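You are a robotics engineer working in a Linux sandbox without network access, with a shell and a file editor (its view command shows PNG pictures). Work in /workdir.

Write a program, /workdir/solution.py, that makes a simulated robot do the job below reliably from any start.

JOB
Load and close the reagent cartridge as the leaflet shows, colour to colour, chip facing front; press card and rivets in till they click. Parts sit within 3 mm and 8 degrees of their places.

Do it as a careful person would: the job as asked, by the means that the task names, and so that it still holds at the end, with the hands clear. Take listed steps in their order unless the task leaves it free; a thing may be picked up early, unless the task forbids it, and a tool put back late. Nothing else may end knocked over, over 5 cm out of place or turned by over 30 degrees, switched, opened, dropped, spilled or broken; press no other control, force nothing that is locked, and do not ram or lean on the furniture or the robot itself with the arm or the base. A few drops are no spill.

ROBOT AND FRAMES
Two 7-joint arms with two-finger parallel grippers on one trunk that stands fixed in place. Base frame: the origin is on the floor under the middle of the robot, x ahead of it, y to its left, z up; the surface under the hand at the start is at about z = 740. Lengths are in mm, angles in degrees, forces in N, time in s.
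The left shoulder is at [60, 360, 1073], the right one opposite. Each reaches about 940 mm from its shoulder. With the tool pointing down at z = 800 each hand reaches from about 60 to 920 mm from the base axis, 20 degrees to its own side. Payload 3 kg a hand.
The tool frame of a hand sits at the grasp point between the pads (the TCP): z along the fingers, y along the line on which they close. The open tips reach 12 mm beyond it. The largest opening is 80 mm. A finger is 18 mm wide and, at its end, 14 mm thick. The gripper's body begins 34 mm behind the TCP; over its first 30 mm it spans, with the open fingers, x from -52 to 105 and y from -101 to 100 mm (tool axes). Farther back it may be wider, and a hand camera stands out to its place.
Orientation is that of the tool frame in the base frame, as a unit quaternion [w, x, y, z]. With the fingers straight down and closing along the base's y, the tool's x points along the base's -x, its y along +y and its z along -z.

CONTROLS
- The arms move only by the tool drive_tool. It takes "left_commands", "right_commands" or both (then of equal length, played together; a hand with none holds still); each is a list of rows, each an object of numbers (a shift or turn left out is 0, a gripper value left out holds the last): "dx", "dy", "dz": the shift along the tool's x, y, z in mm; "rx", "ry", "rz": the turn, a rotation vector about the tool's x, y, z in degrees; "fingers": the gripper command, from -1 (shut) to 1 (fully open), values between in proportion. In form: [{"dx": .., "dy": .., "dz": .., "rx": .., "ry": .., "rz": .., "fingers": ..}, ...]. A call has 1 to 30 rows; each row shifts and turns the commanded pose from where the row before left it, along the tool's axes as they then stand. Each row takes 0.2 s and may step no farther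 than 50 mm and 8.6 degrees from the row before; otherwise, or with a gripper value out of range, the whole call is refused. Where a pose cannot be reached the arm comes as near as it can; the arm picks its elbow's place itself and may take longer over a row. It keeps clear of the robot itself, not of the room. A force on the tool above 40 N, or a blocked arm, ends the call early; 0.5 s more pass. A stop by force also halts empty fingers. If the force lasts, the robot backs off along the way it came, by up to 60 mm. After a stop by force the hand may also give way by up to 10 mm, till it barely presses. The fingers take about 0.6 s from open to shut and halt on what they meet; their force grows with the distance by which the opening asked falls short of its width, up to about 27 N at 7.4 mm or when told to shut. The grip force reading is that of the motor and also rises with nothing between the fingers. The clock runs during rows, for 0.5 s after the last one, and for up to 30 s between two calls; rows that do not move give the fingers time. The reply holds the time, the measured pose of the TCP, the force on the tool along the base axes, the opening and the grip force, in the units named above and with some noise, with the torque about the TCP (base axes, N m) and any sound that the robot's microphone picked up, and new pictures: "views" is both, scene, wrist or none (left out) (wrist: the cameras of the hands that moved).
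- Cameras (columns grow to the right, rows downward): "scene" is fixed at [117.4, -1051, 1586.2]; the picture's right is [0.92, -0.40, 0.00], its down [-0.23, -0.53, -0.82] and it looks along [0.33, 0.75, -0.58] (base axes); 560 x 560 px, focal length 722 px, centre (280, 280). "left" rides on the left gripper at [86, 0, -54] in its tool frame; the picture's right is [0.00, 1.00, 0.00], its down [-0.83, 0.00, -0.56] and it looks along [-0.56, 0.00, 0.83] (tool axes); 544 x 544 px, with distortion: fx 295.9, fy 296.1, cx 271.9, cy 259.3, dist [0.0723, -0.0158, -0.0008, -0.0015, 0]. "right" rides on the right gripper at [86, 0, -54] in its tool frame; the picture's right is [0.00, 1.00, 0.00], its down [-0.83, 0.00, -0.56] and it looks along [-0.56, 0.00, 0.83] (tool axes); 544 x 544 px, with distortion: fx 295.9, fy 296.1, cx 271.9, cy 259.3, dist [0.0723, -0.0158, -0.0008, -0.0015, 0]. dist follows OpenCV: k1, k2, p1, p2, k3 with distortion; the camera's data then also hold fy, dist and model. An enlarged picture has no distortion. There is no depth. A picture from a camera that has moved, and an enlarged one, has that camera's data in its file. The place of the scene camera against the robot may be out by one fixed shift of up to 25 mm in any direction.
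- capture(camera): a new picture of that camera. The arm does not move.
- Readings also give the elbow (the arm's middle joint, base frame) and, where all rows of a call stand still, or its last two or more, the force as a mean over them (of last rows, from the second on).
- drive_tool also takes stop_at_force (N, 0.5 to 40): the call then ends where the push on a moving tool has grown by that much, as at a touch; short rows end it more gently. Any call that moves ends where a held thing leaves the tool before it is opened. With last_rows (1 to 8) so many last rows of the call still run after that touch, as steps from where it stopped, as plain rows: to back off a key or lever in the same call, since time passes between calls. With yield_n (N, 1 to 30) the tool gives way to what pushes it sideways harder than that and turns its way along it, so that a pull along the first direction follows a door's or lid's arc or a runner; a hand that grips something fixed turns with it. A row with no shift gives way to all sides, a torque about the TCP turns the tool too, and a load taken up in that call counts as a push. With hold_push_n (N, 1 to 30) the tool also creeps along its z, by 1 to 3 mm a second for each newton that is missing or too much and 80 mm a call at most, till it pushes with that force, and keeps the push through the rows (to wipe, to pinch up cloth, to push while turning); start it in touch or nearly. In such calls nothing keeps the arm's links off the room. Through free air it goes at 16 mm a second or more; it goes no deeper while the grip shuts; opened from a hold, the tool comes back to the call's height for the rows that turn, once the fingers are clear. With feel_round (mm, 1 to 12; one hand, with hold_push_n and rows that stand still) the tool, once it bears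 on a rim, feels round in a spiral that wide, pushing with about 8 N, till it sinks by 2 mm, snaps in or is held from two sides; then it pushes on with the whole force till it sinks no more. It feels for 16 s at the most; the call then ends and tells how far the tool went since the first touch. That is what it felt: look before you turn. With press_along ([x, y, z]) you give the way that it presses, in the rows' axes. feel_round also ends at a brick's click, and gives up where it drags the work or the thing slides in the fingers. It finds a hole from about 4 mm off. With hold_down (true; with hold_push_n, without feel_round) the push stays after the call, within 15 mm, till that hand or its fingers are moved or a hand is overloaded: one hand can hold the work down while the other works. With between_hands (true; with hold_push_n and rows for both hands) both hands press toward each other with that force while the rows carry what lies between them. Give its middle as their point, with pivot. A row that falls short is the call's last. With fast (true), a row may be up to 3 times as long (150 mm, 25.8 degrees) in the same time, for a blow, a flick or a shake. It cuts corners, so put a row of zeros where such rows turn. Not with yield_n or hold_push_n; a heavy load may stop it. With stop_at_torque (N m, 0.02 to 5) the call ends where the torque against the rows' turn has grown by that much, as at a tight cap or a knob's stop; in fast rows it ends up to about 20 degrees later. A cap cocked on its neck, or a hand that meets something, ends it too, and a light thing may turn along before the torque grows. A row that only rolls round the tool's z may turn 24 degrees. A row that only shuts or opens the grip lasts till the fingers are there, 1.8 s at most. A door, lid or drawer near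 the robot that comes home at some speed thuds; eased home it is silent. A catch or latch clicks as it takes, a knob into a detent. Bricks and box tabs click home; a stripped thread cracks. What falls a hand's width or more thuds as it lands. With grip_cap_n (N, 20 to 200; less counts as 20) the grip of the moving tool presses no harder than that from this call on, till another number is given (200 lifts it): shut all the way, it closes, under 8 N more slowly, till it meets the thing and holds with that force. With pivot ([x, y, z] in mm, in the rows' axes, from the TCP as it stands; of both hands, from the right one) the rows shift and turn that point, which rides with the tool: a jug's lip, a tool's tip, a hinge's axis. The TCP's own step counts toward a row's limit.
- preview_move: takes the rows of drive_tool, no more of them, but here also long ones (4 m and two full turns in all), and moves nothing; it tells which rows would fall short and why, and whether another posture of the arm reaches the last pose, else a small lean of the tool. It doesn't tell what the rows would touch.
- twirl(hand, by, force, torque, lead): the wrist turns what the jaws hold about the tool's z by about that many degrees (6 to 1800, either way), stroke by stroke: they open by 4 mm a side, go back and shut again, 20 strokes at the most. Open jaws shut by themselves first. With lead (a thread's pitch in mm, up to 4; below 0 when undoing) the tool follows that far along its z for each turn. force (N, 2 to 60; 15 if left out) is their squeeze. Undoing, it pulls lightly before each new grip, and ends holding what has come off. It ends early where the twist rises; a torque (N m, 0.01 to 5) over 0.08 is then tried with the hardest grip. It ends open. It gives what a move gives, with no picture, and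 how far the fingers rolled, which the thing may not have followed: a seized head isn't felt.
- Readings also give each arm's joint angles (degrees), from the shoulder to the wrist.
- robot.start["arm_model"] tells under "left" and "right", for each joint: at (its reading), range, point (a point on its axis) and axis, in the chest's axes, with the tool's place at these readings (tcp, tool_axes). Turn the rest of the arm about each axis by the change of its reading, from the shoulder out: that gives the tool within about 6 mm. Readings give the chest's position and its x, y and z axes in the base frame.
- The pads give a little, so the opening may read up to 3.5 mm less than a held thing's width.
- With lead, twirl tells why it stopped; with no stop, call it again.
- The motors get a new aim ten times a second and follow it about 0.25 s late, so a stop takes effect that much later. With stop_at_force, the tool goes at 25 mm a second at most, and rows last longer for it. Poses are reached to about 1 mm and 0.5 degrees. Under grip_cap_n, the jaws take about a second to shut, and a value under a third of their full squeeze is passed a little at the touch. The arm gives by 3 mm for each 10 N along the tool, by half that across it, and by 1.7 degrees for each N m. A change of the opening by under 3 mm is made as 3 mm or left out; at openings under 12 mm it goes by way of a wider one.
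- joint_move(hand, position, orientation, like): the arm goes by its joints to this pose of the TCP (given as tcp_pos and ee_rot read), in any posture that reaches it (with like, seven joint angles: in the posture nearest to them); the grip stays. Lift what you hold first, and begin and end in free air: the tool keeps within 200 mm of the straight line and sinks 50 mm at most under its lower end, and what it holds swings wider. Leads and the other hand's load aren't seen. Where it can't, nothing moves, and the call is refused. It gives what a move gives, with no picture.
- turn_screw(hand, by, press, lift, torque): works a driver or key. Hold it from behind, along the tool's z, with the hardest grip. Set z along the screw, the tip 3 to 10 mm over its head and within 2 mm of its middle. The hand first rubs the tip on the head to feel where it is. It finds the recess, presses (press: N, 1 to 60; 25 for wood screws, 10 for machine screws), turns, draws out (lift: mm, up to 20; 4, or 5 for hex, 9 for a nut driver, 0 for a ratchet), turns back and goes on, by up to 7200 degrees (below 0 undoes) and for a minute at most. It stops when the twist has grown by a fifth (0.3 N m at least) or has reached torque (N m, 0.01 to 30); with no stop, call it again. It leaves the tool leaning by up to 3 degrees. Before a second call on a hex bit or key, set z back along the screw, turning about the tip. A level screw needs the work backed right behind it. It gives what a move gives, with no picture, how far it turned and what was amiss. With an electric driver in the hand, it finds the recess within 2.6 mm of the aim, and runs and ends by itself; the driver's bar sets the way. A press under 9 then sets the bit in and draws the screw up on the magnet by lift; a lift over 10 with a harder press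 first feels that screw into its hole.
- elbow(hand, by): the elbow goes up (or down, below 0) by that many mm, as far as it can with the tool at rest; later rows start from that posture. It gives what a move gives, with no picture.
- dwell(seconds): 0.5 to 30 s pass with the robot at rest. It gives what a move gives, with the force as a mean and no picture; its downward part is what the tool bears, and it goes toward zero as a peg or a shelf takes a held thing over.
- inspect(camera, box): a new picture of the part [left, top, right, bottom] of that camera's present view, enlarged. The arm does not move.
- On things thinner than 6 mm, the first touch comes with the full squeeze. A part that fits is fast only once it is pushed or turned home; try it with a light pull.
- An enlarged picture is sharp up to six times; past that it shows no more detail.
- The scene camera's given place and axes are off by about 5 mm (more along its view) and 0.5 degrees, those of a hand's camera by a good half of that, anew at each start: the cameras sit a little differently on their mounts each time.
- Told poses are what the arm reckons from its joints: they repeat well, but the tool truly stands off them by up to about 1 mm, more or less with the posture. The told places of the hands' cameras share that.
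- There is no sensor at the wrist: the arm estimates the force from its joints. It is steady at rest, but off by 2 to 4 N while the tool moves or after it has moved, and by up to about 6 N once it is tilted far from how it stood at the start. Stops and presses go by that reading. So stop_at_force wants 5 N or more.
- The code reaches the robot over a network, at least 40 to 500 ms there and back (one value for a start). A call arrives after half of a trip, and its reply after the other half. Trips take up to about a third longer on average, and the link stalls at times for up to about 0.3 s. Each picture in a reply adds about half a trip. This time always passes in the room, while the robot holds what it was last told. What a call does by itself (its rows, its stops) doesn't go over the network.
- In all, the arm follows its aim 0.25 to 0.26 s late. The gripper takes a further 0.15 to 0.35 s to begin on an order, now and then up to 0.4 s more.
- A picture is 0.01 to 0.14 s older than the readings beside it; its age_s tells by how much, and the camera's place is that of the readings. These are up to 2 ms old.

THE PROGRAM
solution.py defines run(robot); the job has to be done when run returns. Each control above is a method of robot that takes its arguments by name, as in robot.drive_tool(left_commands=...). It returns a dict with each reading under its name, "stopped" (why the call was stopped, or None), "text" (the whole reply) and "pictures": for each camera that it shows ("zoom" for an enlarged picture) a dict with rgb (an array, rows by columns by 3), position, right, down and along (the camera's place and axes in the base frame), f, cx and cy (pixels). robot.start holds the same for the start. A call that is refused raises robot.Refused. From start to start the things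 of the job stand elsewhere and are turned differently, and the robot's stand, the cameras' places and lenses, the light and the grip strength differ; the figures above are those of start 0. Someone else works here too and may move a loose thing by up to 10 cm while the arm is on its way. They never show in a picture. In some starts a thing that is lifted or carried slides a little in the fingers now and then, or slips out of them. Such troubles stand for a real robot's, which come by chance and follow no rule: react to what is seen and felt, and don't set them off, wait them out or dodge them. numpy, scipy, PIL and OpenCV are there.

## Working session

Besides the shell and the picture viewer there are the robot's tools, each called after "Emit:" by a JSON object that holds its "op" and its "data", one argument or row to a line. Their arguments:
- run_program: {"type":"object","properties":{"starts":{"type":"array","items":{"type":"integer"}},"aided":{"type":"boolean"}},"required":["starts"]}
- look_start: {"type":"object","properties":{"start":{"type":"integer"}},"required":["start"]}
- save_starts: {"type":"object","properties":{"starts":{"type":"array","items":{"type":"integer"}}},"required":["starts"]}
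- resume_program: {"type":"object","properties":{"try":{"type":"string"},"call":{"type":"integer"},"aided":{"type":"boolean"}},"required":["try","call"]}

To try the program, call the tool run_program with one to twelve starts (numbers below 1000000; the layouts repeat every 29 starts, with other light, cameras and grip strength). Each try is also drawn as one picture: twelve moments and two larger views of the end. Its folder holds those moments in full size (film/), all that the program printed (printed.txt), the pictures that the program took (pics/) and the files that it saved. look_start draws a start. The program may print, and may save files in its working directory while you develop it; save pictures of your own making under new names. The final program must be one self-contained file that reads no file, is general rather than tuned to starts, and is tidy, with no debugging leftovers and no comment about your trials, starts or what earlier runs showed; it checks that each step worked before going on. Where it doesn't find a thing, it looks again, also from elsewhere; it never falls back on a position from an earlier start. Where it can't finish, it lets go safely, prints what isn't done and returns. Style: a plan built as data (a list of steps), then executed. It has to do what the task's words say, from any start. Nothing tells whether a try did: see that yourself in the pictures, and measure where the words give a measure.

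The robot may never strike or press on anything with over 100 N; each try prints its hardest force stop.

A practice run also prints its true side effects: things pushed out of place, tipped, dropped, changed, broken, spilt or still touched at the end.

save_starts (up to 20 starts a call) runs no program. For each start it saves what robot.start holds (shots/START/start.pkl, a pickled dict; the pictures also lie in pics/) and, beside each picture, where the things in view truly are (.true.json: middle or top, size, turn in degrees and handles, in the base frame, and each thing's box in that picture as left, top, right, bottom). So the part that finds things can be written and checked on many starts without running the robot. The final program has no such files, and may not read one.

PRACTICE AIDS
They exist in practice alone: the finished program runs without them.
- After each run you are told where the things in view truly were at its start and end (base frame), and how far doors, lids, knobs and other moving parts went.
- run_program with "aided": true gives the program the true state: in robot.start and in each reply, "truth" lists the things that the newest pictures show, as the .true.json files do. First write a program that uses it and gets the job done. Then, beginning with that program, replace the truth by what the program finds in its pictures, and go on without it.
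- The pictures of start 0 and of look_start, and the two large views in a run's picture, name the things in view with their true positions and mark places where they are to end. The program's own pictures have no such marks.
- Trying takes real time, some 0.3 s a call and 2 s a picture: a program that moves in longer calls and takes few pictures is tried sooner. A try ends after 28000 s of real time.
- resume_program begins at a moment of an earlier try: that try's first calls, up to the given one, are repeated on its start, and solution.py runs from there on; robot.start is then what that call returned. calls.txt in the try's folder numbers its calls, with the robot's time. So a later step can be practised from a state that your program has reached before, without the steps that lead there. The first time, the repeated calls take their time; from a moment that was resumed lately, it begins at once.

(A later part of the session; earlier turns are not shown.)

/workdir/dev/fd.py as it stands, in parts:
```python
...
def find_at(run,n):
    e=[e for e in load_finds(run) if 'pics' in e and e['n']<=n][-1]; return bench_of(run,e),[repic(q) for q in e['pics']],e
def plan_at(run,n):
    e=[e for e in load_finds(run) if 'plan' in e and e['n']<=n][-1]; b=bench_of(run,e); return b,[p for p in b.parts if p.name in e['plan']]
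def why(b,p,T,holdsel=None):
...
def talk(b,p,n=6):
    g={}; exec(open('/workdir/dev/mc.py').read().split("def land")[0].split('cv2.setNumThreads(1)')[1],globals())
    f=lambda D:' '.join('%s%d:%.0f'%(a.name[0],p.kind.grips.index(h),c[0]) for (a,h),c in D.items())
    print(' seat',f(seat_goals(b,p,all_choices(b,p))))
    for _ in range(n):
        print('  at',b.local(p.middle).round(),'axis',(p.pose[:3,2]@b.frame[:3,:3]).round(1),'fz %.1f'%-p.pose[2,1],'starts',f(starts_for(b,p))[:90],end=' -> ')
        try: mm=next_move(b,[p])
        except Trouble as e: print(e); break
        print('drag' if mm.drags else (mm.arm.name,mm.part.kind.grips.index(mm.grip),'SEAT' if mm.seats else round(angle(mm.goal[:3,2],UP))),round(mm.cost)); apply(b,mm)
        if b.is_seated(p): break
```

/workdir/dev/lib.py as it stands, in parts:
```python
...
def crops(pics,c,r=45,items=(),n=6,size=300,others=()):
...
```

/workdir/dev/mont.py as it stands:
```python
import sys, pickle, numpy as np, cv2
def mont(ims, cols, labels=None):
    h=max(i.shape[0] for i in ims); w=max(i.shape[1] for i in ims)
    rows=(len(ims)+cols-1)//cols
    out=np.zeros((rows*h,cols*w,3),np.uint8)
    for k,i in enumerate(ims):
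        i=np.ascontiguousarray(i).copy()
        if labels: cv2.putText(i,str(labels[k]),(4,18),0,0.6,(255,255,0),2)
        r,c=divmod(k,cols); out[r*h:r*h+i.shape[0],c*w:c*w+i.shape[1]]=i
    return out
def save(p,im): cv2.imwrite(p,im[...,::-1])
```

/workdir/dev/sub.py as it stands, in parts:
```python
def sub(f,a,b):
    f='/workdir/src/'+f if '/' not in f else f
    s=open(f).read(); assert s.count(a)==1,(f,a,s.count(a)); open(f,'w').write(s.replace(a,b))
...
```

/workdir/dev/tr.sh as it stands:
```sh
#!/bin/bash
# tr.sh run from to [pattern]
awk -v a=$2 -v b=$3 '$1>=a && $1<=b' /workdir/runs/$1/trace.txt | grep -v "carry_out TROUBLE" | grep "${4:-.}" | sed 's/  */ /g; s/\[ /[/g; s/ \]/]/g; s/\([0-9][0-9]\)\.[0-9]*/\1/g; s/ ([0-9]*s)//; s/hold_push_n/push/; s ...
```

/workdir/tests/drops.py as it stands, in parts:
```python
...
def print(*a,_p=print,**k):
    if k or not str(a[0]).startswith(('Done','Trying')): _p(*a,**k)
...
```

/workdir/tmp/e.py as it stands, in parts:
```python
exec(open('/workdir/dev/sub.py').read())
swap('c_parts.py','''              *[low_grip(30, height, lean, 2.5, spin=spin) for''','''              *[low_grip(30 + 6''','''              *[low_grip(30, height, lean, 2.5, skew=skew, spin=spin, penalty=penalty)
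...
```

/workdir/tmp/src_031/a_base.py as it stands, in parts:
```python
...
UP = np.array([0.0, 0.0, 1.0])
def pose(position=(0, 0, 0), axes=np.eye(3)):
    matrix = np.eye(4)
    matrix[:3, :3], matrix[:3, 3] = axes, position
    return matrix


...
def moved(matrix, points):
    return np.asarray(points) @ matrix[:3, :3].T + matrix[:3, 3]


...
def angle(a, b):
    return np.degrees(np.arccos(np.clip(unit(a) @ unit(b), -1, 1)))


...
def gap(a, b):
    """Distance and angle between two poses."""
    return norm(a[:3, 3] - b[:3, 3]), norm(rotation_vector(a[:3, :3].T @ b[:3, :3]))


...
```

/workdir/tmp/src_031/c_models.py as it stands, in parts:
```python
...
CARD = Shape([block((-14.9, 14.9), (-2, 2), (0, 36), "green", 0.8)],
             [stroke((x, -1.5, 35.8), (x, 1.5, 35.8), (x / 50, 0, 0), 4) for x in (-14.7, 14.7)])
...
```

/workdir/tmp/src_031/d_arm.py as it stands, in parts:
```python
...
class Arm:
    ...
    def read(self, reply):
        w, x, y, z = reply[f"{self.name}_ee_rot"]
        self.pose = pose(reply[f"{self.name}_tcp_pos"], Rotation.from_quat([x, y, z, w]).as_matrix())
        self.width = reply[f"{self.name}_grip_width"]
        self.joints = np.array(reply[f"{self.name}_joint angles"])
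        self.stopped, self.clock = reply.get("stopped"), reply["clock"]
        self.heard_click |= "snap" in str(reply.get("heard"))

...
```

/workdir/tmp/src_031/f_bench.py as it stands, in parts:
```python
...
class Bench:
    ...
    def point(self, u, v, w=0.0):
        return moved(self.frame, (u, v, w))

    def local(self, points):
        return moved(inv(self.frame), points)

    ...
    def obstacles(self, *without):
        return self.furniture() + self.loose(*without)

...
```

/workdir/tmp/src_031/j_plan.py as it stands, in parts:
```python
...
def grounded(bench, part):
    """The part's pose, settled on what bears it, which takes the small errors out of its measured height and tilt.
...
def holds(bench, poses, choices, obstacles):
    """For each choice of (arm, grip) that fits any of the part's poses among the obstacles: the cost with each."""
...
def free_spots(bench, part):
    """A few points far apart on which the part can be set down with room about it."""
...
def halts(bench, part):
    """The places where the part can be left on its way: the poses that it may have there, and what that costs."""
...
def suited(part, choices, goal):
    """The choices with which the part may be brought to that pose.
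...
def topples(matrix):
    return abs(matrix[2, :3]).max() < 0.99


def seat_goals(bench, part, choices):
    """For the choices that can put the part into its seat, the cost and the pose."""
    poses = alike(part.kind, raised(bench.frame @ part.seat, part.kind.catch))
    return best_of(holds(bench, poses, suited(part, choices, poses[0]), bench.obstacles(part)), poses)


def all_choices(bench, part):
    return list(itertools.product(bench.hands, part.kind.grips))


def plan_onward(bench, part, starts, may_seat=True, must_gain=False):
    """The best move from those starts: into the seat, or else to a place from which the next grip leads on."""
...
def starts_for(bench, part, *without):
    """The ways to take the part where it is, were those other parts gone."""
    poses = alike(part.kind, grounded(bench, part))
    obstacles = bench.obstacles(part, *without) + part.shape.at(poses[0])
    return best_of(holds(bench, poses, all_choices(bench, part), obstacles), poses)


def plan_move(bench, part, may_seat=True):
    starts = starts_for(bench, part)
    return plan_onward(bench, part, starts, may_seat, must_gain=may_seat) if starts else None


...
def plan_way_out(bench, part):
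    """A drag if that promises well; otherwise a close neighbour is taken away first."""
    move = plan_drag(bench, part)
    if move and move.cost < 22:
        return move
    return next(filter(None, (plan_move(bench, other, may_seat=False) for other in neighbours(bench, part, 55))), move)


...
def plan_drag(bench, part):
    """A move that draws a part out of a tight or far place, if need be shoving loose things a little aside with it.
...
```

Emit:
{"op": "run_program", "data": {
  "starts": [70,77,90,115,94,103],
  "aided": true
}}

```text
start 70: the program ran to its end; ended at 2615 s after 976 calls; force stops 0; side effects: none; picture: runs/031_start70/film.png
truly, at the start (base frame, mm): red reagent vial middle [600.0, -306.0, 767.0], turned -74.0 degrees; orange reagent vial middle [617.0, -173.0, 777.0], turned -83.0 degrees; yellow reagent vial middle [630.0, -97.0, 775.0], turned -86.0 degrees; green reagent vial middle [710.0, -328.0, 767.0], turned -123.0 degrees; blue reagent vial middle [747.0, -129.0, 775.0], turned 87.0 degrees; purple reagent vial middle [704.0, -191.0, 775.0], turned -162.0 degrees; pink reagent vial middle [737.0, -258.0, 775.0], turned 37.0 degrees; brown reagent vial middle [730.0, -91.0, 775.0], turned 108.0 degrees; teal buffer tank middle [439.0, 391.0, 772.0], turned -167.0 degrees; black buffer tank middle [725.0, 246.0, 775.0], turned -55.0 degrees; cream buffer tank middle [598.0, 429.0, 767.0], turned 98.0 degrees; white pooled library tube middle [571.0, 228.0, 772.0], turned -83.0 degrees; cartridge cover middle [545.0, 44.0, 760.0], turned -83.0 degrees; green chip card middle [562.0, 313.0, 766.0], turned -83.0 degrees; push rivet middle [620.0, 325.0, 757.0], turned 52.0 degrees; push rivet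 middle [690.0, 505.0, 749.0], turned -65.0 degrees
truly, at the end (base frame, mm): red reagent vial middle [715.0, 52.0, 780.0], turned 20.0 degrees; orange reagent vial middle [719.0, 24.0, 780.0], turned -128.0 degrees; yellow reagent vial middle [722.0, -4.0, 780.0], turned 29.0 degrees; green reagent vial middle [724.0, -32.0, 780.0], turned -112.0 degrees; blue reagent vial middle [661.0, 46.0, 780.0], turned 119.0 degrees; purple reagent vial middle [664.0, 17.0, 780.0], turned -131.0 degrees; pink reagent vial middle [668.0, -10.0, 780.0], turned 67.0 degrees; brown reagent vial middle [671.0, -38.0, 780.0], turned 130.0 degrees; teal buffer tank middle [690.0, 156.0, 780.0], turned 96.0 degrees; black buffer tank middle [694.0, 122.0, 780.0], turned -83.0 degrees; cream buffer tank middle [698.0, 87.0, 780.0], turned 97.0 degrees; white pooled library tube middle [641.0, 144.0, 785.0], turned -51.0 degrees; cartridge cover middle [687.0, 60.0, 821.0], turned -84.0 degrees; green chip card middle [683.0, 178.0, 815.0], turned -130.0 degrees; push rivet middle [633.0, 176.0, 813.0], turned 46.0 degrees; push rivet middle [729.0, -57.0, 813.0], turned 146.0 degrees
FAILED the chip card is not in its seat

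start 77: the program ran to its end; ended at 1349 s after 669 calls; force stops 0; side effects: none; picture: runs/031_start77/film.png
truly, at the start (base frame, mm): red reagent vial middle [635.0, -333.0, 775.0], turned -30.0 degrees; orange reagent vial middle [543.0, -291.0, 777.0], turned -97.0 degrees; yellow reagent vial middle [681.0, -269.0, 775.0], turned 58.0 degrees; green reagent vial middle [573.0, -440.0, 767.0], turned -26.0 degrees; blue reagent vial middle [701.0, -309.0, 775.0], turned -20.0 degrees; purple reagent vial middle [452.0, -433.0, 767.0], turned -165.0 degrees; pink reagent vial middle [608.0, -385.0, 775.0], turned 123.0 degrees; brown reagent vial middle [638.0, -236.0, 775.0], turned -20.0 degrees; teal buffer tank middle [557.0, 333.0, 767.0], turned 129.0 degrees; black buffer tank middle [768.0, 123.0, 775.0], turned 173.0 degrees; cream buffer tank middle [731.0, 280.0, 772.0], turned -147.0 degrees; white pooled library tube middle [615.0, 109.0, 770.0], turned 1.0 degrees; cartridge cover middle [524.0, -63.0, 760.0], turned -97.0 degrees; green chip card middle [602.0, 194.0, 766.0], turned -97.0 degrees; push rivet middle [605.0, 326.0, 749.0], turned -85.0 degrees; push rivet middle [668.0, 294.0, 748.0], turned 147.0 degrees
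truly, at the end (base frame, mm): red reagent vial middle [691.0, -96.0, 780.0], turned -66.0 degrees; orange reagent vial middle [687.0, -124.0, 780.0], turned -98.0 degrees; yellow reagent vial middle [684.0, -152.0, 780.0], turned 51.0 degrees; green reagent vial middle [680.0, -180.0, 780.0], turned -42.0 degrees; blue reagent vial middle [637.0, -90.0, 780.0], turned -135.0 degrees; purple reagent vial middle [634.0, -117.0, 780.0], turned 3.0 degrees; pink reagent vial middle [630.0, -145.0, 780.0], turned 160.0 degrees; brown reagent vial middle [627.0, -173.0, 780.0], turned -42.0 degrees; teal buffer tank middle [691.0, 11.0, 780.0], turned 83.0 degrees; black buffer tank middle [687.0, -23.0, 780.0], turned 83.0 degrees; cream buffer tank middle [683.0, -57.0, 780.0], turned -97.0 degrees; white pooled library tube middle [641.0, 11.0, 785.0], turned -39.0 degrees; cartridge cover middle [666.0, -81.0, 821.0], turned -97.0 degrees; green chip card middle [633.0, -34.0, 786.0], turned -97.0 degrees; push rivet middle [720.0, 34.0, 813.0], turned -6.0 degrees; push rivet middle [678.0, -204.0, 813.0], turned 173.0 degrees

start 90: the program ran to its end; ended at 1717 s after 749 calls; force stops 0; side effects: none; picture: runs/031_start90/film.png
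truly, at the start (base frame, mm): red reagent vial middle [737.0, -391.0, 767.0], turned -131.0 degrees; orange reagent vial middle [607.0, -258.0, 777.0], turned -89.0 degrees; yellow reagent vial middle [702.0, -203.0, 775.0], turned 160.0 degrees; green reagent vial middle [759.0, -272.0, 775.0], turned -179.0 degrees; blue reagent vial middle [606.0, -216.0, 777.0], turned -89.0 degrees; purple reagent vial middle [691.0, -422.0, 767.0], turned -32.0 degrees; pink reagent vial middle [664.0, -371.0, 775.0], turned -76.0 degrees; brown reagent vial middle [649.0, -215.0, 777.0], turned -72.0 degrees; teal buffer tank middle [620.0, 304.0, 775.0], turned -80.0 degrees; black buffer tank middle [740.0, 159.0, 775.0], turned -64.0 degrees; cream buffer tank middle [765.0, 235.0, 775.0], turned -3.0 degrees; white pooled library tube middle [642.0, 155.0, 770.0], turned 47.0 degrees; cartridge cover middle [557.0, -35.0, 760.0], turned -89.0 degrees; green chip card middle [599.0, 231.0, 766.0], turned -89.0 degrees; push rivet middle [676.0, 209.0, 756.0], turned -138.0 degrees; push rivet middle [676.0, 249.0, 756.0], turned 75.0 degrees
truly, at the end (base frame, mm): red reagent vial middle [727.0, -44.0, 780.0], turned 171.0 degrees; orange reagent vial middle [728.0, -72.0, 780.0], turned -70.0 degrees; yellow reagent vial middle [729.0, -100.0, 780.0], turned 42.0 degrees; green reagent vial middle [729.0, -128.0, 780.0], turned 147.0 degrees; blue reagent vial middle [673.0, -45.0, 780.0], turned -106.0 degrees; purple reagent vial middle [674.0, -73.0, 780.0], turned -4.0 degrees; pink reagent vial middle [675.0, -101.0, 780.0], turned -16.0 degrees; brown reagent vial middle [675.0, -130.0, 780.0], turned 170.0 degrees; teal buffer tank middle [713.0, 61.0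, 780.0], turned -89.0 degrees; black buffer tank middle [713.0, 27.0, 780.0], turned -89.0 degrees; cream buffer tank middle [714.0, -6.0, 780.0], turned 91.0 degrees; white pooled library tube middle [663.0, 54.0, 785.0], turned 118.0 degrees; cartridge cover middle [701.0, -33.0, 821.0], turned -89.0 degrees; green chip card middle [662.0, 9.0, 786.0], turned -89.0 degrees; push rivet middle [674.0, -154.0, 813.0], turned -152.0 degrees; push rivet middle [658.0, 88.0, 813.0], turned 30.0 degrees

start 115: the program ran to its end; ended at 1551 s after 630 calls; force stops 0; side effects: none; picture: runs/031_start115/film.png
truly, at the start (base frame, mm): red reagent vial middle [695.0, -738.0, 775.0], turned -47.0 degrees; orange reagent vial middle [719.0, -622.0, 775.0], turned -89.0 degrees; yellow reagent vial middle [674.0, -628.0, 775.0], turned -106.0 degrees; green reagent vial middle [654.0, -767.0, 775.0], turned -105.0 degrees; blue reagent vial middle [577.0, -621.0, 777.0], turned -89.0 degrees; purple reagent vial middle [554.0, -803.0, 767.0], turned -77.0 degrees; pink reagent vial middle [579.0, -705.0, 777.0], turned -89.0 degrees; brown reagent vial middle [785.0, -541.0, 748.0], turned 90.0 degrees; teal buffer tank middle [495.0, -20.0, 767.0], turned -34.0 degrees; black buffer tank middle [745.0, -228.0, 775.0], turned -11.0 degrees; cream buffer tank middle [652.0, -69.0, 771.0], turned -17.0 degrees; white pooled library tube middle [603.0, -288.0, 770.0], turned -106.0 degrees; cartridge cover middle [529.0, -440.0, 760.0], turned -89.0 degrees; green chip card middle [572.0, -174.0, 766.0], turned -89.0 degrees; push rivet middle [720.0, -142.0, 757.0], turned 41.0 degrees; push rivet middle [517.0, -78.0, 752.0], turned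 85.0 degrees
truly, at the end (base frame, mm): red reagent vial middle [699.0, -450.0, 780.0], turned 24.0 degrees; orange reagent vial middle [700.0, -478.0, 780.0], turned -105.0 degrees; yellow reagent vial middle [700.0, -506.0, 780.0], turned 20.0 degrees; green reagent vial middle [700.0, -534.0, 780.0], turned 16.0 degrees; blue reagent vial middle [645.0, -451.0, 780.0], turned -44.0 degrees; purple reagent vial middle [645.0, -478.0, 780.0], turned 151.0 degrees; pink reagent vial middle [646.0, -506.0, 780.0], turned -90.0 degrees; brown reagent vial middle [646.0, -535.0, 780.0], turned 147.0 degrees; teal buffer tank middle [684.0, -344.0, 780.0], turned -89.0 degrees; black buffer tank middle [685.0, -378.0, 780.0], turned 91.0 degrees; cream buffer tank middle [685.0, -412.0, 780.0], turned 91.0 degrees; white pooled library tube middle [635.0, -351.0, 785.0], turned -152.0 degrees; cartridge cover middle [672.0, -438.0, 821.0], turned -89.0 degrees; green chip card middle [633.0, -397.0, 786.0], turned -89.0 degrees; push rivet middle [646.0, -560.0, 813.0], turned -102.0 degrees; push rivet middle [702.0, -559.0, 813.0], turned -93.0 degrees

start 94: the program ran to its end; ended at 1646 s after 718 calls; force stops 0; side effects: none; picture: runs/031_start94/film.png
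truly, at the start (base frame, mm): red reagent vial middle [679.0, -456.0, 767.0], turned -89.0 degrees; orange reagent vial middle [662.0, -268.0, 775.0], turned -14.0 degrees; yellow reagent vial middle [737.0, -303.0, 775.0], turned 35.0 degrees; green reagent vial middle [532.0, -462.0, 767.0], turned 100.0 degrees; blue reagent vial middle [626.0, -306.0, 777.0], turned -84.0 degrees; purple reagent vial middle [573.0, -446.0, 767.0], turned 127.0 degrees; pink reagent vial middle [662.0, -340.0, 775.0], turned 33.0 degrees; brown reagent vial middle [741.0, -262.0, 775.0], turned -17.0 degrees; teal buffer tank middle [775.0, 226.0, 775.0], turned -69.0 degrees; black buffer tank middle [725.0, 89.0, 775.0], turned -97.0 degrees; cream buffer tank middle [693.0, 217.0, 775.0], turned -135.0 degrees; white pooled library tube middle [611.0, 104.0, 770.0], turned -7.0 degrees; cartridge cover middle [564.0, -73.0, 760.0], turned -97.0 degrees; green chip card middle [641.0, 184.0, 766.0], turned -97.0 degrees; push rivet middle [756.0, 301.0, 749.0], turned 148.0 degrees; push rivet middle [599.0, 259.0, 756.0], turned -123.0 degrees
truly, at the end (base frame, mm): red reagent vial middle [731.0, -104.0, 780.0], turned -50.0 degrees; orange reagent vial middle [728.0, -132.0, 780.0], turned 60.0 degrees; yellow reagent vial middle [725.0, -159.0, 780.0], turned 64.0 degrees; green reagent vial middle [722.0, -187.0, 780.0], turned -108.0 degrees; blue reagent vial middle [678.0, -98.0, 780.0], turned 94.0 degrees; purple reagent vial middle [675.0, -126.0, 780.0], turned 107.0 degrees; pink reagent vial middle [671.0, -153.0, 780.0], turned -13.0 degrees; brown reagent vial middle [668.0, -181.0, 780.0], turned -18.0 degrees; teal buffer tank middle [731.0, 3.0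, 780.0], turned -97.0 degrees; black buffer tank middle [727.0, -31.0, 780.0], turned -97.0 degrees; cream buffer tank middle [723.0, -65.0, 780.0], turned 83.0 degrees; white pooled library tube middle [681.0, 3.0, 785.0], turned -35.0 degrees; cartridge cover middle [706.0, -89.0, 821.0], turned -97.0 degrees; green chip card middle [673.0, -43.0, 786.0], turned -97.0 degrees; push rivet middle [760.0, 27.0, 813.0], turned 58.0 degrees; push rivet middle [680.0, 36.0, 813.0], turned 57.0 degrees

start 103: the program ran to its end; ended at 1656 s after 711 calls; force stops 0; side effects: none; picture: runs/031_start103/film.png
truly, at the start (base frame, mm): red reagent vial middle [520.0, -604.0, 748.0], turned 155.0 degrees; orange reagent vial middle [638.0, -434.0, 775.0], turned -147.0 degrees; yellow reagent vial middle [706.0, -377.0, 775.0], turned 25.0 degrees; green reagent vial middle [640.0, -490.0, 775.0], turned -179.0 degrees; blue reagent vial middle [553.0, -380.0, 777.0], turned -96.0 degrees; purple reagent vial middle [573.0, -566.0, 767.0], turned -112.0 degrees; pink reagent vial middle [543.0, -566.0, 748.0], turned 4.0 degrees; brown reagent vial middle [650.0, -398.0, 775.0], turned 177.0 degrees; teal buffer tank middle [682.0, 56.0, 775.0], turned 2.0 degrees; black buffer tank middle [823.0, 60.0, 767.0], turned -176.0 degrees; cream buffer tank middle [762.0, 111.0, 775.0], turned 98.0 degrees; white pooled library tube middle [652.0, -9.0, 770.0], turned 143.0 degrees; cartridge cover middle [526.0, -194.0, 760.0], turned -96.0 degrees; green chip card middle [600.0, 65.0, 766.0], turned -96.0 degrees; push rivet middle [574.0, 60.0, 757.0], turned 97.0 degrees; push rivet middle [569.0, 93.0, 757.0], turned -27.0 degrees
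truly, at the end (base frame, mm): red reagent vial middle [694.0, -222.0, 780.0], turned -40.0 degrees; orange reagent vial middle [691.0, -250.0, 780.0], turned -126.0 degrees; yellow reagent vial middle [689.0, -278.0, 780.0], turned 47.0 degrees; green reagent vial middle [685.0, -306.0, 780.0], turned -158.0 degrees; blue reagent vial middle [640.0, -217.0, 780.0], turned -54.0 degrees; purple reagent vial middle [637.0, -245.0, 780.0], turned -105.0 degrees; pink reagent vial middle [635.0, -272.0, 780.0], turned 174.0 degrees; brown reagent vial middle [632.0, -300.0, 780.0], turned -140.0 degrees; teal buffer tank middle [692.0, -116.0, 780.0], turned -96.0 degrees; black buffer tank middle [689.0, -149.0, 780.0], turned 84.0 degrees; cream buffer tank middle [685.0, -183.0, 780.0], turned 84.0 degrees; white pooled library tube middle [642.0, -117.0, 785.0], turned -53.0 degrees; cartridge cover middle [668.0, -207.0, 821.0], turned -96.0 degrees; green chip card middle [635.0, -162.0, 786.0], turned -96.0 degrees; push rivet middle [641.0, -83.0, 813.0], turned -147.0 degrees; push rivet middle [721.0, -92.0, 813.0], turned 118.0 degrees
```

```bash
cd /workdir; for s in 70 77 90 115 94 103; do echo "== $s drops $(grep -c DROP runs/031_start$s/trace.txt)"; grep -E "FAILED|CLOSELY|DRAG|TROUBLE|MOVE cover" runs/031_start$s/trace.txt | grep -v -E "carry_out TR|stopped: the held" | cut -c1-130 | uniq | head -14; done; W=170 dev/tr.sh 031_start70 300 900 card | grep -v "fit " | head -70
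```

```text
== 70 drops 5
 213 CLOSELY yellow vial [111.2 -85.5   4. ] t38.1
 219 pick TROUBLE the fingers met something on their way to the yellow vial
 248 CLOSELY yellow vial [111.2 -85.4   3.7] t38.3
 399 CLOSELY library tube [-104.9  -63.2    1.4] t17.5
 435 DRAG chip card right c10.1 [-106.2 -126.1    6.1] t89.8 [-138.2 -126.1    6.1] t89.8
 469 DRAG chip card left c18.5 [-117.8 -125.7    5.6] t90.1 [-133.8 -125.7    5.6] t90.1
 501 DRAG chip card left c26.5 [-129.7 -125.1    6.2] t89.9 [-114.9 -131.2    6.2] t89.9
 532 DRAG chip card left c34.2 [-117.5 -129.     6.5] t89.8 [-132.2 -122.9    6.5] t89.8
 563 DRAG chip card left c42.3 [-123.8 -124.6    6.3] t90.0 [-109.  -130.7    6.3] t90.0
 578 DRAG chip card left c50.2 [-110.1 -129.3    6.2] t89.9 [-124.9 -123.2    6.2] t89.9
 594 DRAG chip card left c58.3 [-123.3 -123.1    6.2] t89.9 [-139.3 -123.1    6.2] t89.9
 625 DRAG chip card left c66.4 [-130.5 -121.9    6.2] t90.0 [-115.7 -128.     6.2] t90.0
 656 DRAG chip card left c74.4 [-125.6 -122.7    6.2] t89.9 [-141.6 -122.7    6.2] t89.9
 687 DRAG chip card left c82.3 [-136.6 -120.7    6.2] t89.9 [-120.6 -120.7    6.2] t89.9
== 77 drops 7
 386 DRAG library tube left c15.6 [-47.4 -57.6   5.7] t88.3 [-58.7 -68.9   5.7] t88.3
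 398 MOVE cover left c5.0 grip 2 tilt 0 0 from [ -29.9 -143.5    0.2] t0.1 to [-280.   28.    0.] t0.1 (1314s)
 416 DRAG library tube left c16.6 [-55.8 -66.8   5.7] t88.3 [-85.4 -79.    5.7] t88.3
 452 MOVE cover left c1.4 grip 0 tilt 0 0 from [-280.5   25.8    0.3] t0.1 SEAT (1472s)
== 90 drops 8
 130 CLOSELY black tank [-108.2   16.6   63.1] t15.6
 263 CLOSELY green vial [140.4   6.6   3.3] t29.7
 312 aim TROUBLE a move was stopped in row 20 (right hand): the held thing left the tool
 356 DRAG green vial right c8.1 [140.4   6.6   4.1] t29.7 [172.4   6.6   4.1] t29.7
 458 DRAG brown vial right c19.2 [115.6 -63.9   8.2] t88.6 [130.4 -70.    8.2] t88.6
 596 MOVE cover right c1.8 grip 1 tilt 0 0 from [  -0.1 -142.3    0.4] t0.0 SEAT (2157s)
== 115 drops 5
  93 spot_check TROUBLE the teal tank does not show where it should be
  93 pick TROUBLE the teal tank does not show where it should be
 236 next_move TROUBLE no grip fits on the red vial
 265 CLOSELY red vial [126.2 -75.4   4.3] t40.6
 461 MOVE cover right c1.4 grip 1 tilt 0 0 from [   0.8 -143.3    0.3] t0.1 SEAT (1737s)
== 94 drops 7
 214 DRAG green vial right c21.4 [ 84.8 -79.8   8.1] t88.6 [  62.2 -102.4    8.1] t88.6
 447 MOVE cover right c4.7 grip 1 tilt 0 0 from [   0.2 -142.5    0.2] t0.0 to [280.  28.   0.] t0.0 (1561s)
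 464 DRAG chip card right c12.8 [-90.3 -70.8   2.2] t90.0 [-117.8 -137.4    2.2] t90.0
 482 DRAG chip card right c17.2 [-107.3 -111.3    2.2] t90.0 [-101.2 -126.1    2.2] t90.0
 548 MOVE cover right c1.0 grip 1 tilt 0 0 from [280.9  26.2  -0.1] t0.0 SEAT (1935s)
== 103 drops 7
 274 CLOSELY blue vial [ 84.9 -92.4   4.7] t45.6
 452 DRAG chip card right c9.5 [ 13.4 -82.7   5.5] t89.7 [ 43.  -70.5   5.5] t89.7
 504 MOVE cover right c1.7 grip 1 tilt 0 0 from [  -0.3 -142.4    0.2] t0.1 SEAT (1829s)
 338 MOVE chip card left c0.9 grip 0 tilt 1 0 from [-265 -94 0.] t0.6 SEAT
 347 DROP chip card 10/17 [-43 -58 88]
 353 find_parts 2 pics; [(chip card, [-130 -152 4.9] t90)] doubt [chip card]
 435 DRAG chip card right c10 [-106 -126 6.1] t89 [-138 -126 6.1] t89
 446 find_parts 2 pics; [(chip card, None)] doubt []
 465 find_parts 10 pics; [(chip card, [-117 -125 4.5] t89), (cover, [-7.1 -141 -0.3] t0.2)] doubt [chip card]
 469 DRAG chip card left c18 [-117 -125 5.6] t90 [-133 -125 5.6] t90
 480 find_parts 2 pics; [(chip card, None)] doubt []
 497 find_parts 10 pics; [(chip card, [-154 -150 5.6] t91), (cover, [-17 -140 0.2] t0.2)] doubt [chip card]
 501 DRAG chip card left c26 [-129 -125 6.2] t89 [-114 -131 6.2] t89
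 512 find_parts 2 pics; [(chip card, None), (cover, [-6.9 -143 0.4] t0.4)] doubt []
 528 find_parts 10 pics; [(chip card, [-117 -129 3.4] t84)] doubt [chip card]
 532 DRAG chip card left c34 [-117 -129 6.5] t89 [-132 -122 6.5] t89
 543 find_parts 2 pics; [(chip card, None)] doubt []
 559 find_parts 10 pics; [(chip card, [-123 -124 3.7] t83), (cover, [-13 -139 0.2] t0.2)] doubt [chip card]
 563 DRAG chip card left c42 [-123 -124 6.3] t90 [-109 -130 6.3] t90
 574 find_parts 2 pics; [(chip card, [-110 -129 5.] t90)] doubt [chip card]
 578 DRAG chip card left c50 [-110 -129 6.2] t89 [-124 -123 6.2] t89
 590 find_parts 2 pics; [(chip card, [-148 -148 3.8] t87)] doubt [chip card]
 594 DRAG chip card left c58 [-123 -123 6.2] t89 [-139 -123 6.2] t89
 605 find_parts 2 pics; [(chip card, None)] doubt []
 621 find_parts 10 pics; [(chip card, [-156 -147 6.7] t95), (cover, [-21 -138 0.2] t0.2)] doubt [chip card]
 625 DRAG chip card left c66 [-130 -121 6.2] t90 [-115 -128 6.2] t90
 636 find_parts 2 pics; [(chip card, None)] doubt []
 652 find_parts 10 pics; [(chip card, [-125 -123 4.9] t89)] doubt [chip card]
 656 DRAG chip card left c74 [-125 -122 6.2] t89 [-141 -122 6.2] t89
 667 find_parts 2 pics; [(chip card, None)] doubt []
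 683 find_parts 10 pics; [(chip card, [-161 -145 6.7] t94)] doubt [chip card]
 687 DRAG chip card left c82 [-136 -120 6.2] t89 [-120 -120 6.2] t89
 698 find_parts 2 pics; [(chip card, [-130 -119 4.7] t90)] doubt [chip card]
 702 DRAG chip card left c90 [-130 -119 6.2] t89 [-115 -125 6.2] t89
 713 find_parts 2 pics; [(chip card, [-147 -147 4.] t87)] doubt [chip card]
 717 DRAG chip card left c98 [-122 -121 6.2] t89 [-138 -121 6.2] t89
 729 find_parts 2 pics; [(chip card, [-135 -120 5.1] t91)] doubt [chip card]
 733 DRAG chip card left c106 [-136 -120 6.2] t89 [-120 -120 6.2] t89
 744 find_parts 2 pics; [(chip card, [-152 -145 4.3] t87)] doubt [chip card]
 748 DRAG chip card left c114 [-128 -118 6.2] t89 [-113 -125 6.2] t89
 759 find_parts 2 pics; [(chip card, None), (cover, [-11 -138 0.4] t0.4)] doubt []
 776 find_parts 10 pics; [(chip card, [-141 -147 5.6] t90)] doubt [chip card]
 780 DRAG chip card left c122 [-117 -121 6.3] t89 [-133 -121 6.3] t89
 791 find_parts 2 pics; [(chip card, [-127 -120 5.] t91)] doubt [chip card]
 795 FAILED the chip card is not in its seat
```

```bash
cd /workdir && export OMP_NUM_THREADS=1 OPENBLAS_NUM_THREADS=1 && cat > tmp/q.py <<'E'
exec(open('/workdir/dev/lib.py').read())
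for n in (435,578):
    b,ps=plan_at('031_start70',n); p=b.parts[11]; T=grounded(b,p); c=b.parts[13]; print(n,b.local(p.middle),b.local(moved(T,CARD.centre)),(T[:3,:3].T@b.frame[:3,:3]).ravel(),b.local(c.pose[:3,3]))
    why(b,p,T,range(8,24)); why(b,p,T,range(24,32)); talk(b,p,2)
b,pics,e=find_at('031_start70',446); b2,pics2,e=find_at('031_start70',574)
cv2.imwrite('tmp/a.png',np.hstack(crops(pics,b.point(-130,-140,5),60,n=2,size=400)+crops(pics2,b.point(-130,-140,5),60,n=2,size=400))[...,::-1])
E
python3 tmp/q.py
```

```text
435 [-118.76 -139.05    5.6 ] [-118.76 -139.05    6.2 ] [ 0.72 -0.7   0.01 -0.    0.01  1.   -0.7  -0.72  0.  ] [  -0.47 -141.97    0.32]
g8 0.2@[-202 -219  8] [([-7, 37, 26, 147, 3, -29, -30], (inf)), ([75, 58, -26, 85, -12, 46, 106], (1.3))]; g10 0.3@[  0 -142  2] [([5, 31, 17, 144, 8, -12, -27], (0.6)), ([65, 53, -16, 86, -10, 43, 100], (0.7))]; g12 -5.5@[-245 -169  9] ; g14 -3.0@[-245 -169  9] ; g16 -8.2@[-42 -38 16] ; g18 -9.6@[-121 -40  30] ; g20 0.3@[  0 -142  2] [([0, 34, 20, 144, 5, -19, -27], (1.2)), ([69, 55, -20, 86, -12, 44, 102], (0.9))]; g22 -3.5@[-42 -38 16] 
g24 0.3@[  0 -142  2] [([22, 29, 0, 132, 1, 19, -15], (0.0)), ([48, 52, 0, 86, 0, 42, 85], (0.0))]; g26 0.3@[  0 -142  2] [([22, 29, 0, 132, 1, 19, -105], (0.0)), ([47, 52, 1, 86, -1, 42, -185], (0.3))]; g28 0.3@[  0 -142  2] [([14, 29, 7, 132, -10, 19, -188], (0.5)), ([48, 52, 0, 86, 0, 42, -95], (0.0))]; g30 0.3@[  0 -142  2] [([22, 29, 0, 132, 1, 19, 75], (0.0)), ([48, 52, 0, 86, 0, 42, -5], (0.0))]
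 seat l0:0 l1:2 l2:1 l4:1 l9:3 l11:4 l13:1 l15:1 l21:4 r0:2 r1:0 r2:1 r9:2 r13:0 r15:0 r21:4
  at [-119. -139.    6.] axis [-0.7 -0.7  0. ] fz -1.0 starts l10:2 l20:3 l24:1 l26:1 l28:2 l30:1 r8:4 r10:2 r20:2 r24:1 r26:2 r28:1 r30:1 -> drag 10
  at [-151. -139.    6.] axis [-0.7 -0.7  0. ] fz -1.0 starts  -> ('right', 3, 0) 5
578 [-122.92 -141.99    5.5 ] [-122.92 -141.99    6.29] [ 0.7  -0.71  0.    0.    0.    1.   -0.71 -0.7   0.  ] [ -13.62 -139.91    0.21]
g8 0.3@[ -14 -140  2] [([-10, 38, 28, 148, 4, -30, -33], (inf)), ([76, 58, -27, 84, -11, 47, 107], (1.4))]; g10 0.3@[ -14 -140  2] [([3, 30, 18, 145, 8, -13, -29], (0.6)), ([66, 54, -17, 86, -9, 44, 101], (0.8))]; g12 -3.9@[-245 -169  9] ; g14 -3.0@[-245 -169  9] ; g16 -7.7@[-42 -38 16] ; g18 -8.9@[-121 -40  30] ; g20 0.3@[ -14 -140  2] [([-2, 34, 22, 145, 6, -19, -30], (1.2)), ([70, 55, -21, 85, -11, 44, 103], (1.0))]; g22 -2.8@[-42 -38 16] 
g24 0.3@[ -14 -140  2] [([22, 28, 0, 133, 0, 18, -16], (0.0)), ([48, 52, 0, 86, 0, 42, 87], (0.0))]; g26 0.3@[ -14 -140  2] [([22, 28, 0, 133, 0, 18, -106], (0.0)), ([48, 52, 0, 86, 0, 42, -183], (0.2))]; g28 0.3@[ -14 -140  2] [([13, 29, 8, 133, -11, 19, -188], (0.5)), ([48, 52, 0, 86, 0, 42, -93], (0.0))]; g30 0.3@[ -14 -140  2] [([22, 28, 0, 133, 0, 18, 74], (0.0)), ([48, 52, 0, 86, 0, 42, -3], (0.0))]
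 seat l0:0 l1:2 l2:1 l4:1 l9:3 l11:5 l13:1 l15:1 l21:5 r0:2 r1:0 r2:1 r9:2 r13:0 r15:0 r21:4
  at [-123. -142.    6.] axis [-0.7 -0.7 -0. ] fz -1.0 starts l10:2 l20:3 l24:1 l26:1 l28:2 l30:1 r8:3 r10:2 r20:2 r24:1 r26:2 r28:1 r30:1 -> drag 10
  at [-138. -136.    6.] axis [-0.7 -0.7  0. ] fz -1.0 starts l10:2 l20:3 l24:1 l28:2 r8:3 r10:2 r20:2 r24:1 r28:1 -> drag 18
```

View /workdir/tmp/a.png

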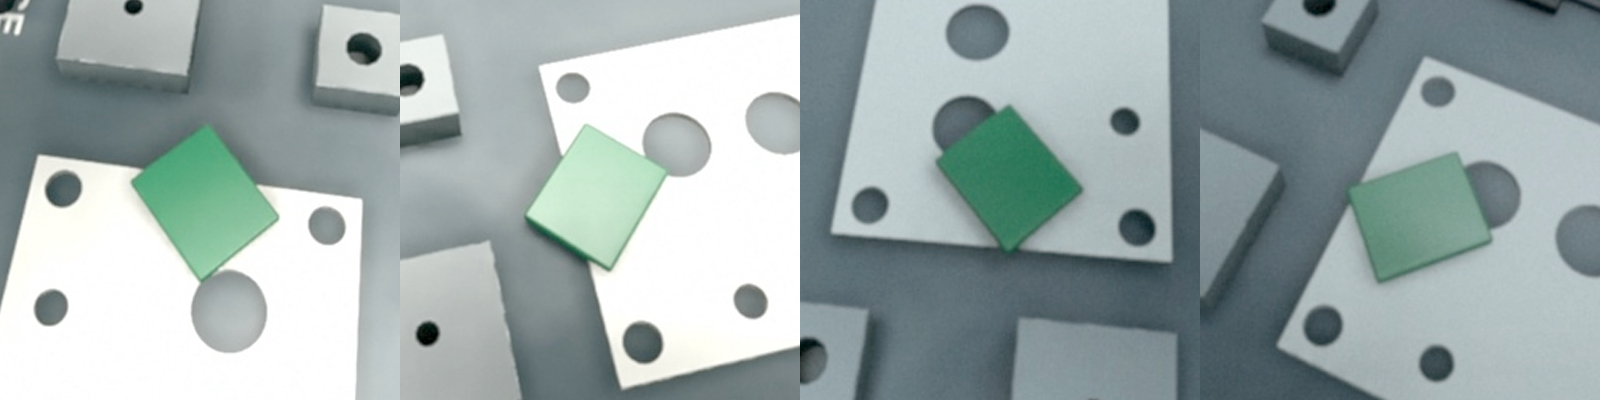

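```bash
cd /workdir && export OMP_NUM_THREADS=1 OPENBLAS_NUM_THREADS=1 && cat > tmp/q.py <<'E'
exec(open('/workdir/dev/lib.py').read())
b,ps=plan_at('031_start70',435); p=b.parts[11]; st=starts_for(b,p)
print([b.local(s).round().tolist() for s in free_spots(b,p)])
G=p.kind.grips
for poses,c in halts(b,p)[:14]:
    d=holds(b,poses,suited(p,st,poses[0]),b.obstacles(p)); print(round(angle(poses[0][:3,2],UP)),topples(poses[0]),['%s%d:%.0f'%(a.name[0],G.index(h),r.min()) for (a,h),r in d.items()])
print(plan_onward(b,p,st,True,False).cost)
print({(a.name[0],G.index(h)):round(c[0],1) for (a,h),c in seat_goals(b,p,all_choices(b,p)).items()})
m=plan_move(b,p); print(m and m.cost, p.mishaps)
E
python3 tmp/q.py
```

```text
[[-220.0, 40.0, 0.0], [-440.0, -200.0, -7.0], [-440.0, -60.0, -7.0], [380.0, -200.0, -9.0], [380.0, 60.0, -9.0], [420.0, -80.0, -9.0], [260.0, 40.0, -0.0]]
0 False []
90 False ['l10:1', 'l20:1', 'l24:1', 'l26:1', 'l28:1', 'l30:1']
90 False []
90 False []
90 False []
14 True []
166 True []
0 False []
90 False ['l10:1', 'l20:1', 'l24:1', 'l26:1', 'l28:1', 'l30:1']
90 False []
90 False []
90 False []
14 True []
166 True []
26.404885730336566
{('l', 0): np.float64(0.1), ('l', 1): np.float64(1.9), ('l', 2): np.float64(1.3), ('l', 4): np.float64(0.8), ('l', 9): np.float64(2.8), ('l', 11): np.float64(4.5), ('l', 13): np.float64(1.2), ('l', 15): np.float64(1.2), ('l', 21): np.float64(4.3), ('r', 0): np.float64(2.1), ('r', 1): np.float64(0.1), ('r', 2): np.float64(1.3), ('r', 9): np.float64(1.9), ('r', 13): np.float64(0.4), ('r', 15): np.float64(0.3), ('r', 21): np.float64(3.7)}
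None []
```

```bash
cd /workdir && export OMP_NUM_THREADS=1 OPENBLAS_NUM_THREADS=1 && python3 - <<'E'
exec(open('/workdir/dev/sub.py').read())
sub('j_plan.py','''    """A drag if that promises well; otherwise a close neighbour is taken away first."""
    move = plan_drag(bench, part)
''','''    """Take the part to a better place, or drag it if that promises well; otherwise a close neighbour goes first."""
    move = plan_move(bench, part, may_seat=False)
    if move and gap(move.start, move.goal)[0] > 50:
        return move
    move = plan_drag(bench, part)
''')
E
cat > tmp/q.py <<'E'
exec(open('/workdir/dev/lib.py').read())
b,ps=plan_at('031_start70',435); talk(b,b.parts[11])
E
python3 tmp/q.py; W=150 dev/tr.sh 031_start115 84 110 | head -20;  W=150 dev/tr.sh 031_start115 205 290 | head -30; W=150 dev/tr.sh 031_start90 235 400 green | head -30
```

```text
 seat l0:0 l1:2 l2:1 l4:1 l9:3 l11:4 l13:1 l15:1 l21:4 r0:2 r1:0 r2:1 r9:2 r13:0 r15:0 r21:4
  at [-119. -139.    6.] axis [-0.7 -0.7  0. ] fz -1.0 starts l10:2 l20:3 l24:1 l26:1 l28:2 l30:1 r8:4 r10:2 r20:2 r24:1 r26:2 r28:1 r30:1 -> ('left', 24, 90) 26
  at [-220.   40.    2.] axis [-0.7  0.7  0. ] fz -1.0 starts l8:1 l10:1 l12:2 l14:2 l20:1 l24:1 l26:3 l28:1 l30:1 -> ('left', 8, 14) 15
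  at [-232.   41.    2.] axis [-1.   0.1  0. ] fz 1.0 starts l9:1 l11:1 l13:1 l15:1 l21:1 l25:1 l29:2 -> ('left', 13, 'SEAT') 4
 89 find_parts 2 pics; [(brown vial, [271 -153 7.8] t89)] doubt []
 89 MOVE teal tank right c0.8 grip 0 tilt 0 0 from [-420 -172 -7.3] t0.1 SEAT
 93 fit spot_check TANK shown 1.00 q 0.08 [-1.2 0.1 0.] [-0.1 -0. -0.6]
 93 spot_check TROUBLE the teal tank does not show where it should be
 93 pick TROUBLE the teal tank does not show where it should be
 93 pick TROUBLE the teal tank does not show where it should be
 98 find_parts 2 pics; [(teal tank, [-435 -100 -8.4] t0.3)] doubt []
 98 MOVE teal tank right c1.3 grip 0 tilt 0 0 from [-435 -100 -7.3] t0.1 SEAT
 101 fit spot_check TANK shown 1.00 q 0.95 [-0.5 -1.2 -0.5] [-0.1 0.1 0.]
 107 grip tank [-0.4 -0. 0.9] [0.1 0.4 0.] q 0.85
 107 fit measure_seat CARTRIDGE shown 0.07 q 0.95 [0. -0.6 -0.1] [0. -0. -0.]
 109 lower True err [-0.3 -0.8 0.5] w 56
 206 fit spot_check VIAL shown 0.68 q 0.97 [0.3 0.1 0.6] [-0.1 0.1 0.1]
 206 misfit [0.4 0.7 0.2]
 206 MOVE yellow vial right c0.6 grip 0 tilt 0 0 from [190 1.6 0.2] t0.0 SEAT
 209 fit spot_check VIAL shown 1.00 q 0.98 [-0.4 0.2 -0.1] [-0. 0.1 -0.4]
 215 grip vial [0.3 0. 0.2] [-0.3 0.3 -0.] q 0.83
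 215 fit measure_seat CARTRIDGE shown 0.71 q 0.98 [-0.1 0.5 -0.] [0. 0. 0.1]
 217 lower True err [-0.4 0.6 0.7] w 17
 221 fit spot_check VIAL shown 0.70 q 0.97 [-0.3 0.5 0.6] [0.1 -0.1 -0.1]
 221 misfit [1.1 0.6 0.1]
 221 MOVE green vial right c0.6 grip 0 tilt 0 0 from [329 -20 0.1] t0.0 SEAT
 224 fit spot_check VIAL shown 0.91 q 0.99 [-0.3 0.3 0.] [-0. 0.1 0.2]
 230 grip vial [-0.1 -0. 0.1] [-0. -0. -0.] q 0.83
 230 fit measure_seat CARTRIDGE shown 0.61 q 0.94 [-0.3 1.1 0.] [0. -0. 0.2]
 232 lower True err [-0. 0.2 0.9] w 17
 236 fit spot_check VIAL shown 0.67 q 0.95 [0.1 -0.1 0.4] [0.2 -0.2 0.]
 236 misfit [1.1 0.5 0.3]
 236 next_move TROUBLE no grip fits on the red vial
 241 find_parts 2 pics; [(red vial, None)] doubt []
 257 find_parts 10 pics; [(red vial, None)] doubt []
 265 CLOSELY red vial [126 -75 4.3] t40
 265 MOVE red vial right c9.2 grip 24 tilt 29 70 from [126 -75 5.4] t40 to [-220 0.1 0.1] t0.0
 269 fit spot_check VIAL shown 0.86 q 0.97 [0. -0.2 -0.1] [0.2 0. 0.1]
 276 grip vial [-0.1 0.1 0.3] [-0.2 0. -0.5] q 0.75
 278 lower True err [-0.4 0.1 0.7] w 16
 284 find_parts 2 pics; [(red vial, [-219 0.2 0.5] t0.1)] doubt []
 284 MOVE red vial right c1.1 grip 0 tilt 0 0 from [-219 0.2 0.3] t0.0 SEAT
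 287 fit spot_check VIAL shown 1.00 q 0.98 [0.1 0.1 -0.] [-0.1 0.1 0.]
 239 find_parts 2 pics; [(green vial, None)] doubt []
 255 find_parts 10 pics; [(green vial, None)] doubt []
 263 CLOSELY green vial [140 6.6 3.3] t29
 356 DRAG green vial right c8.1 [140 6.6 4.1] t29 [172 6.6 4.1] t29
 368 find_parts 2 pics; [(green vial, [141 7.5 0.3] t0.1)] doubt []
 368 MOVE green vial right c1.4 grip 0 tilt 0 0 from [141 7.6 0.2] t0.0 SEAT
```

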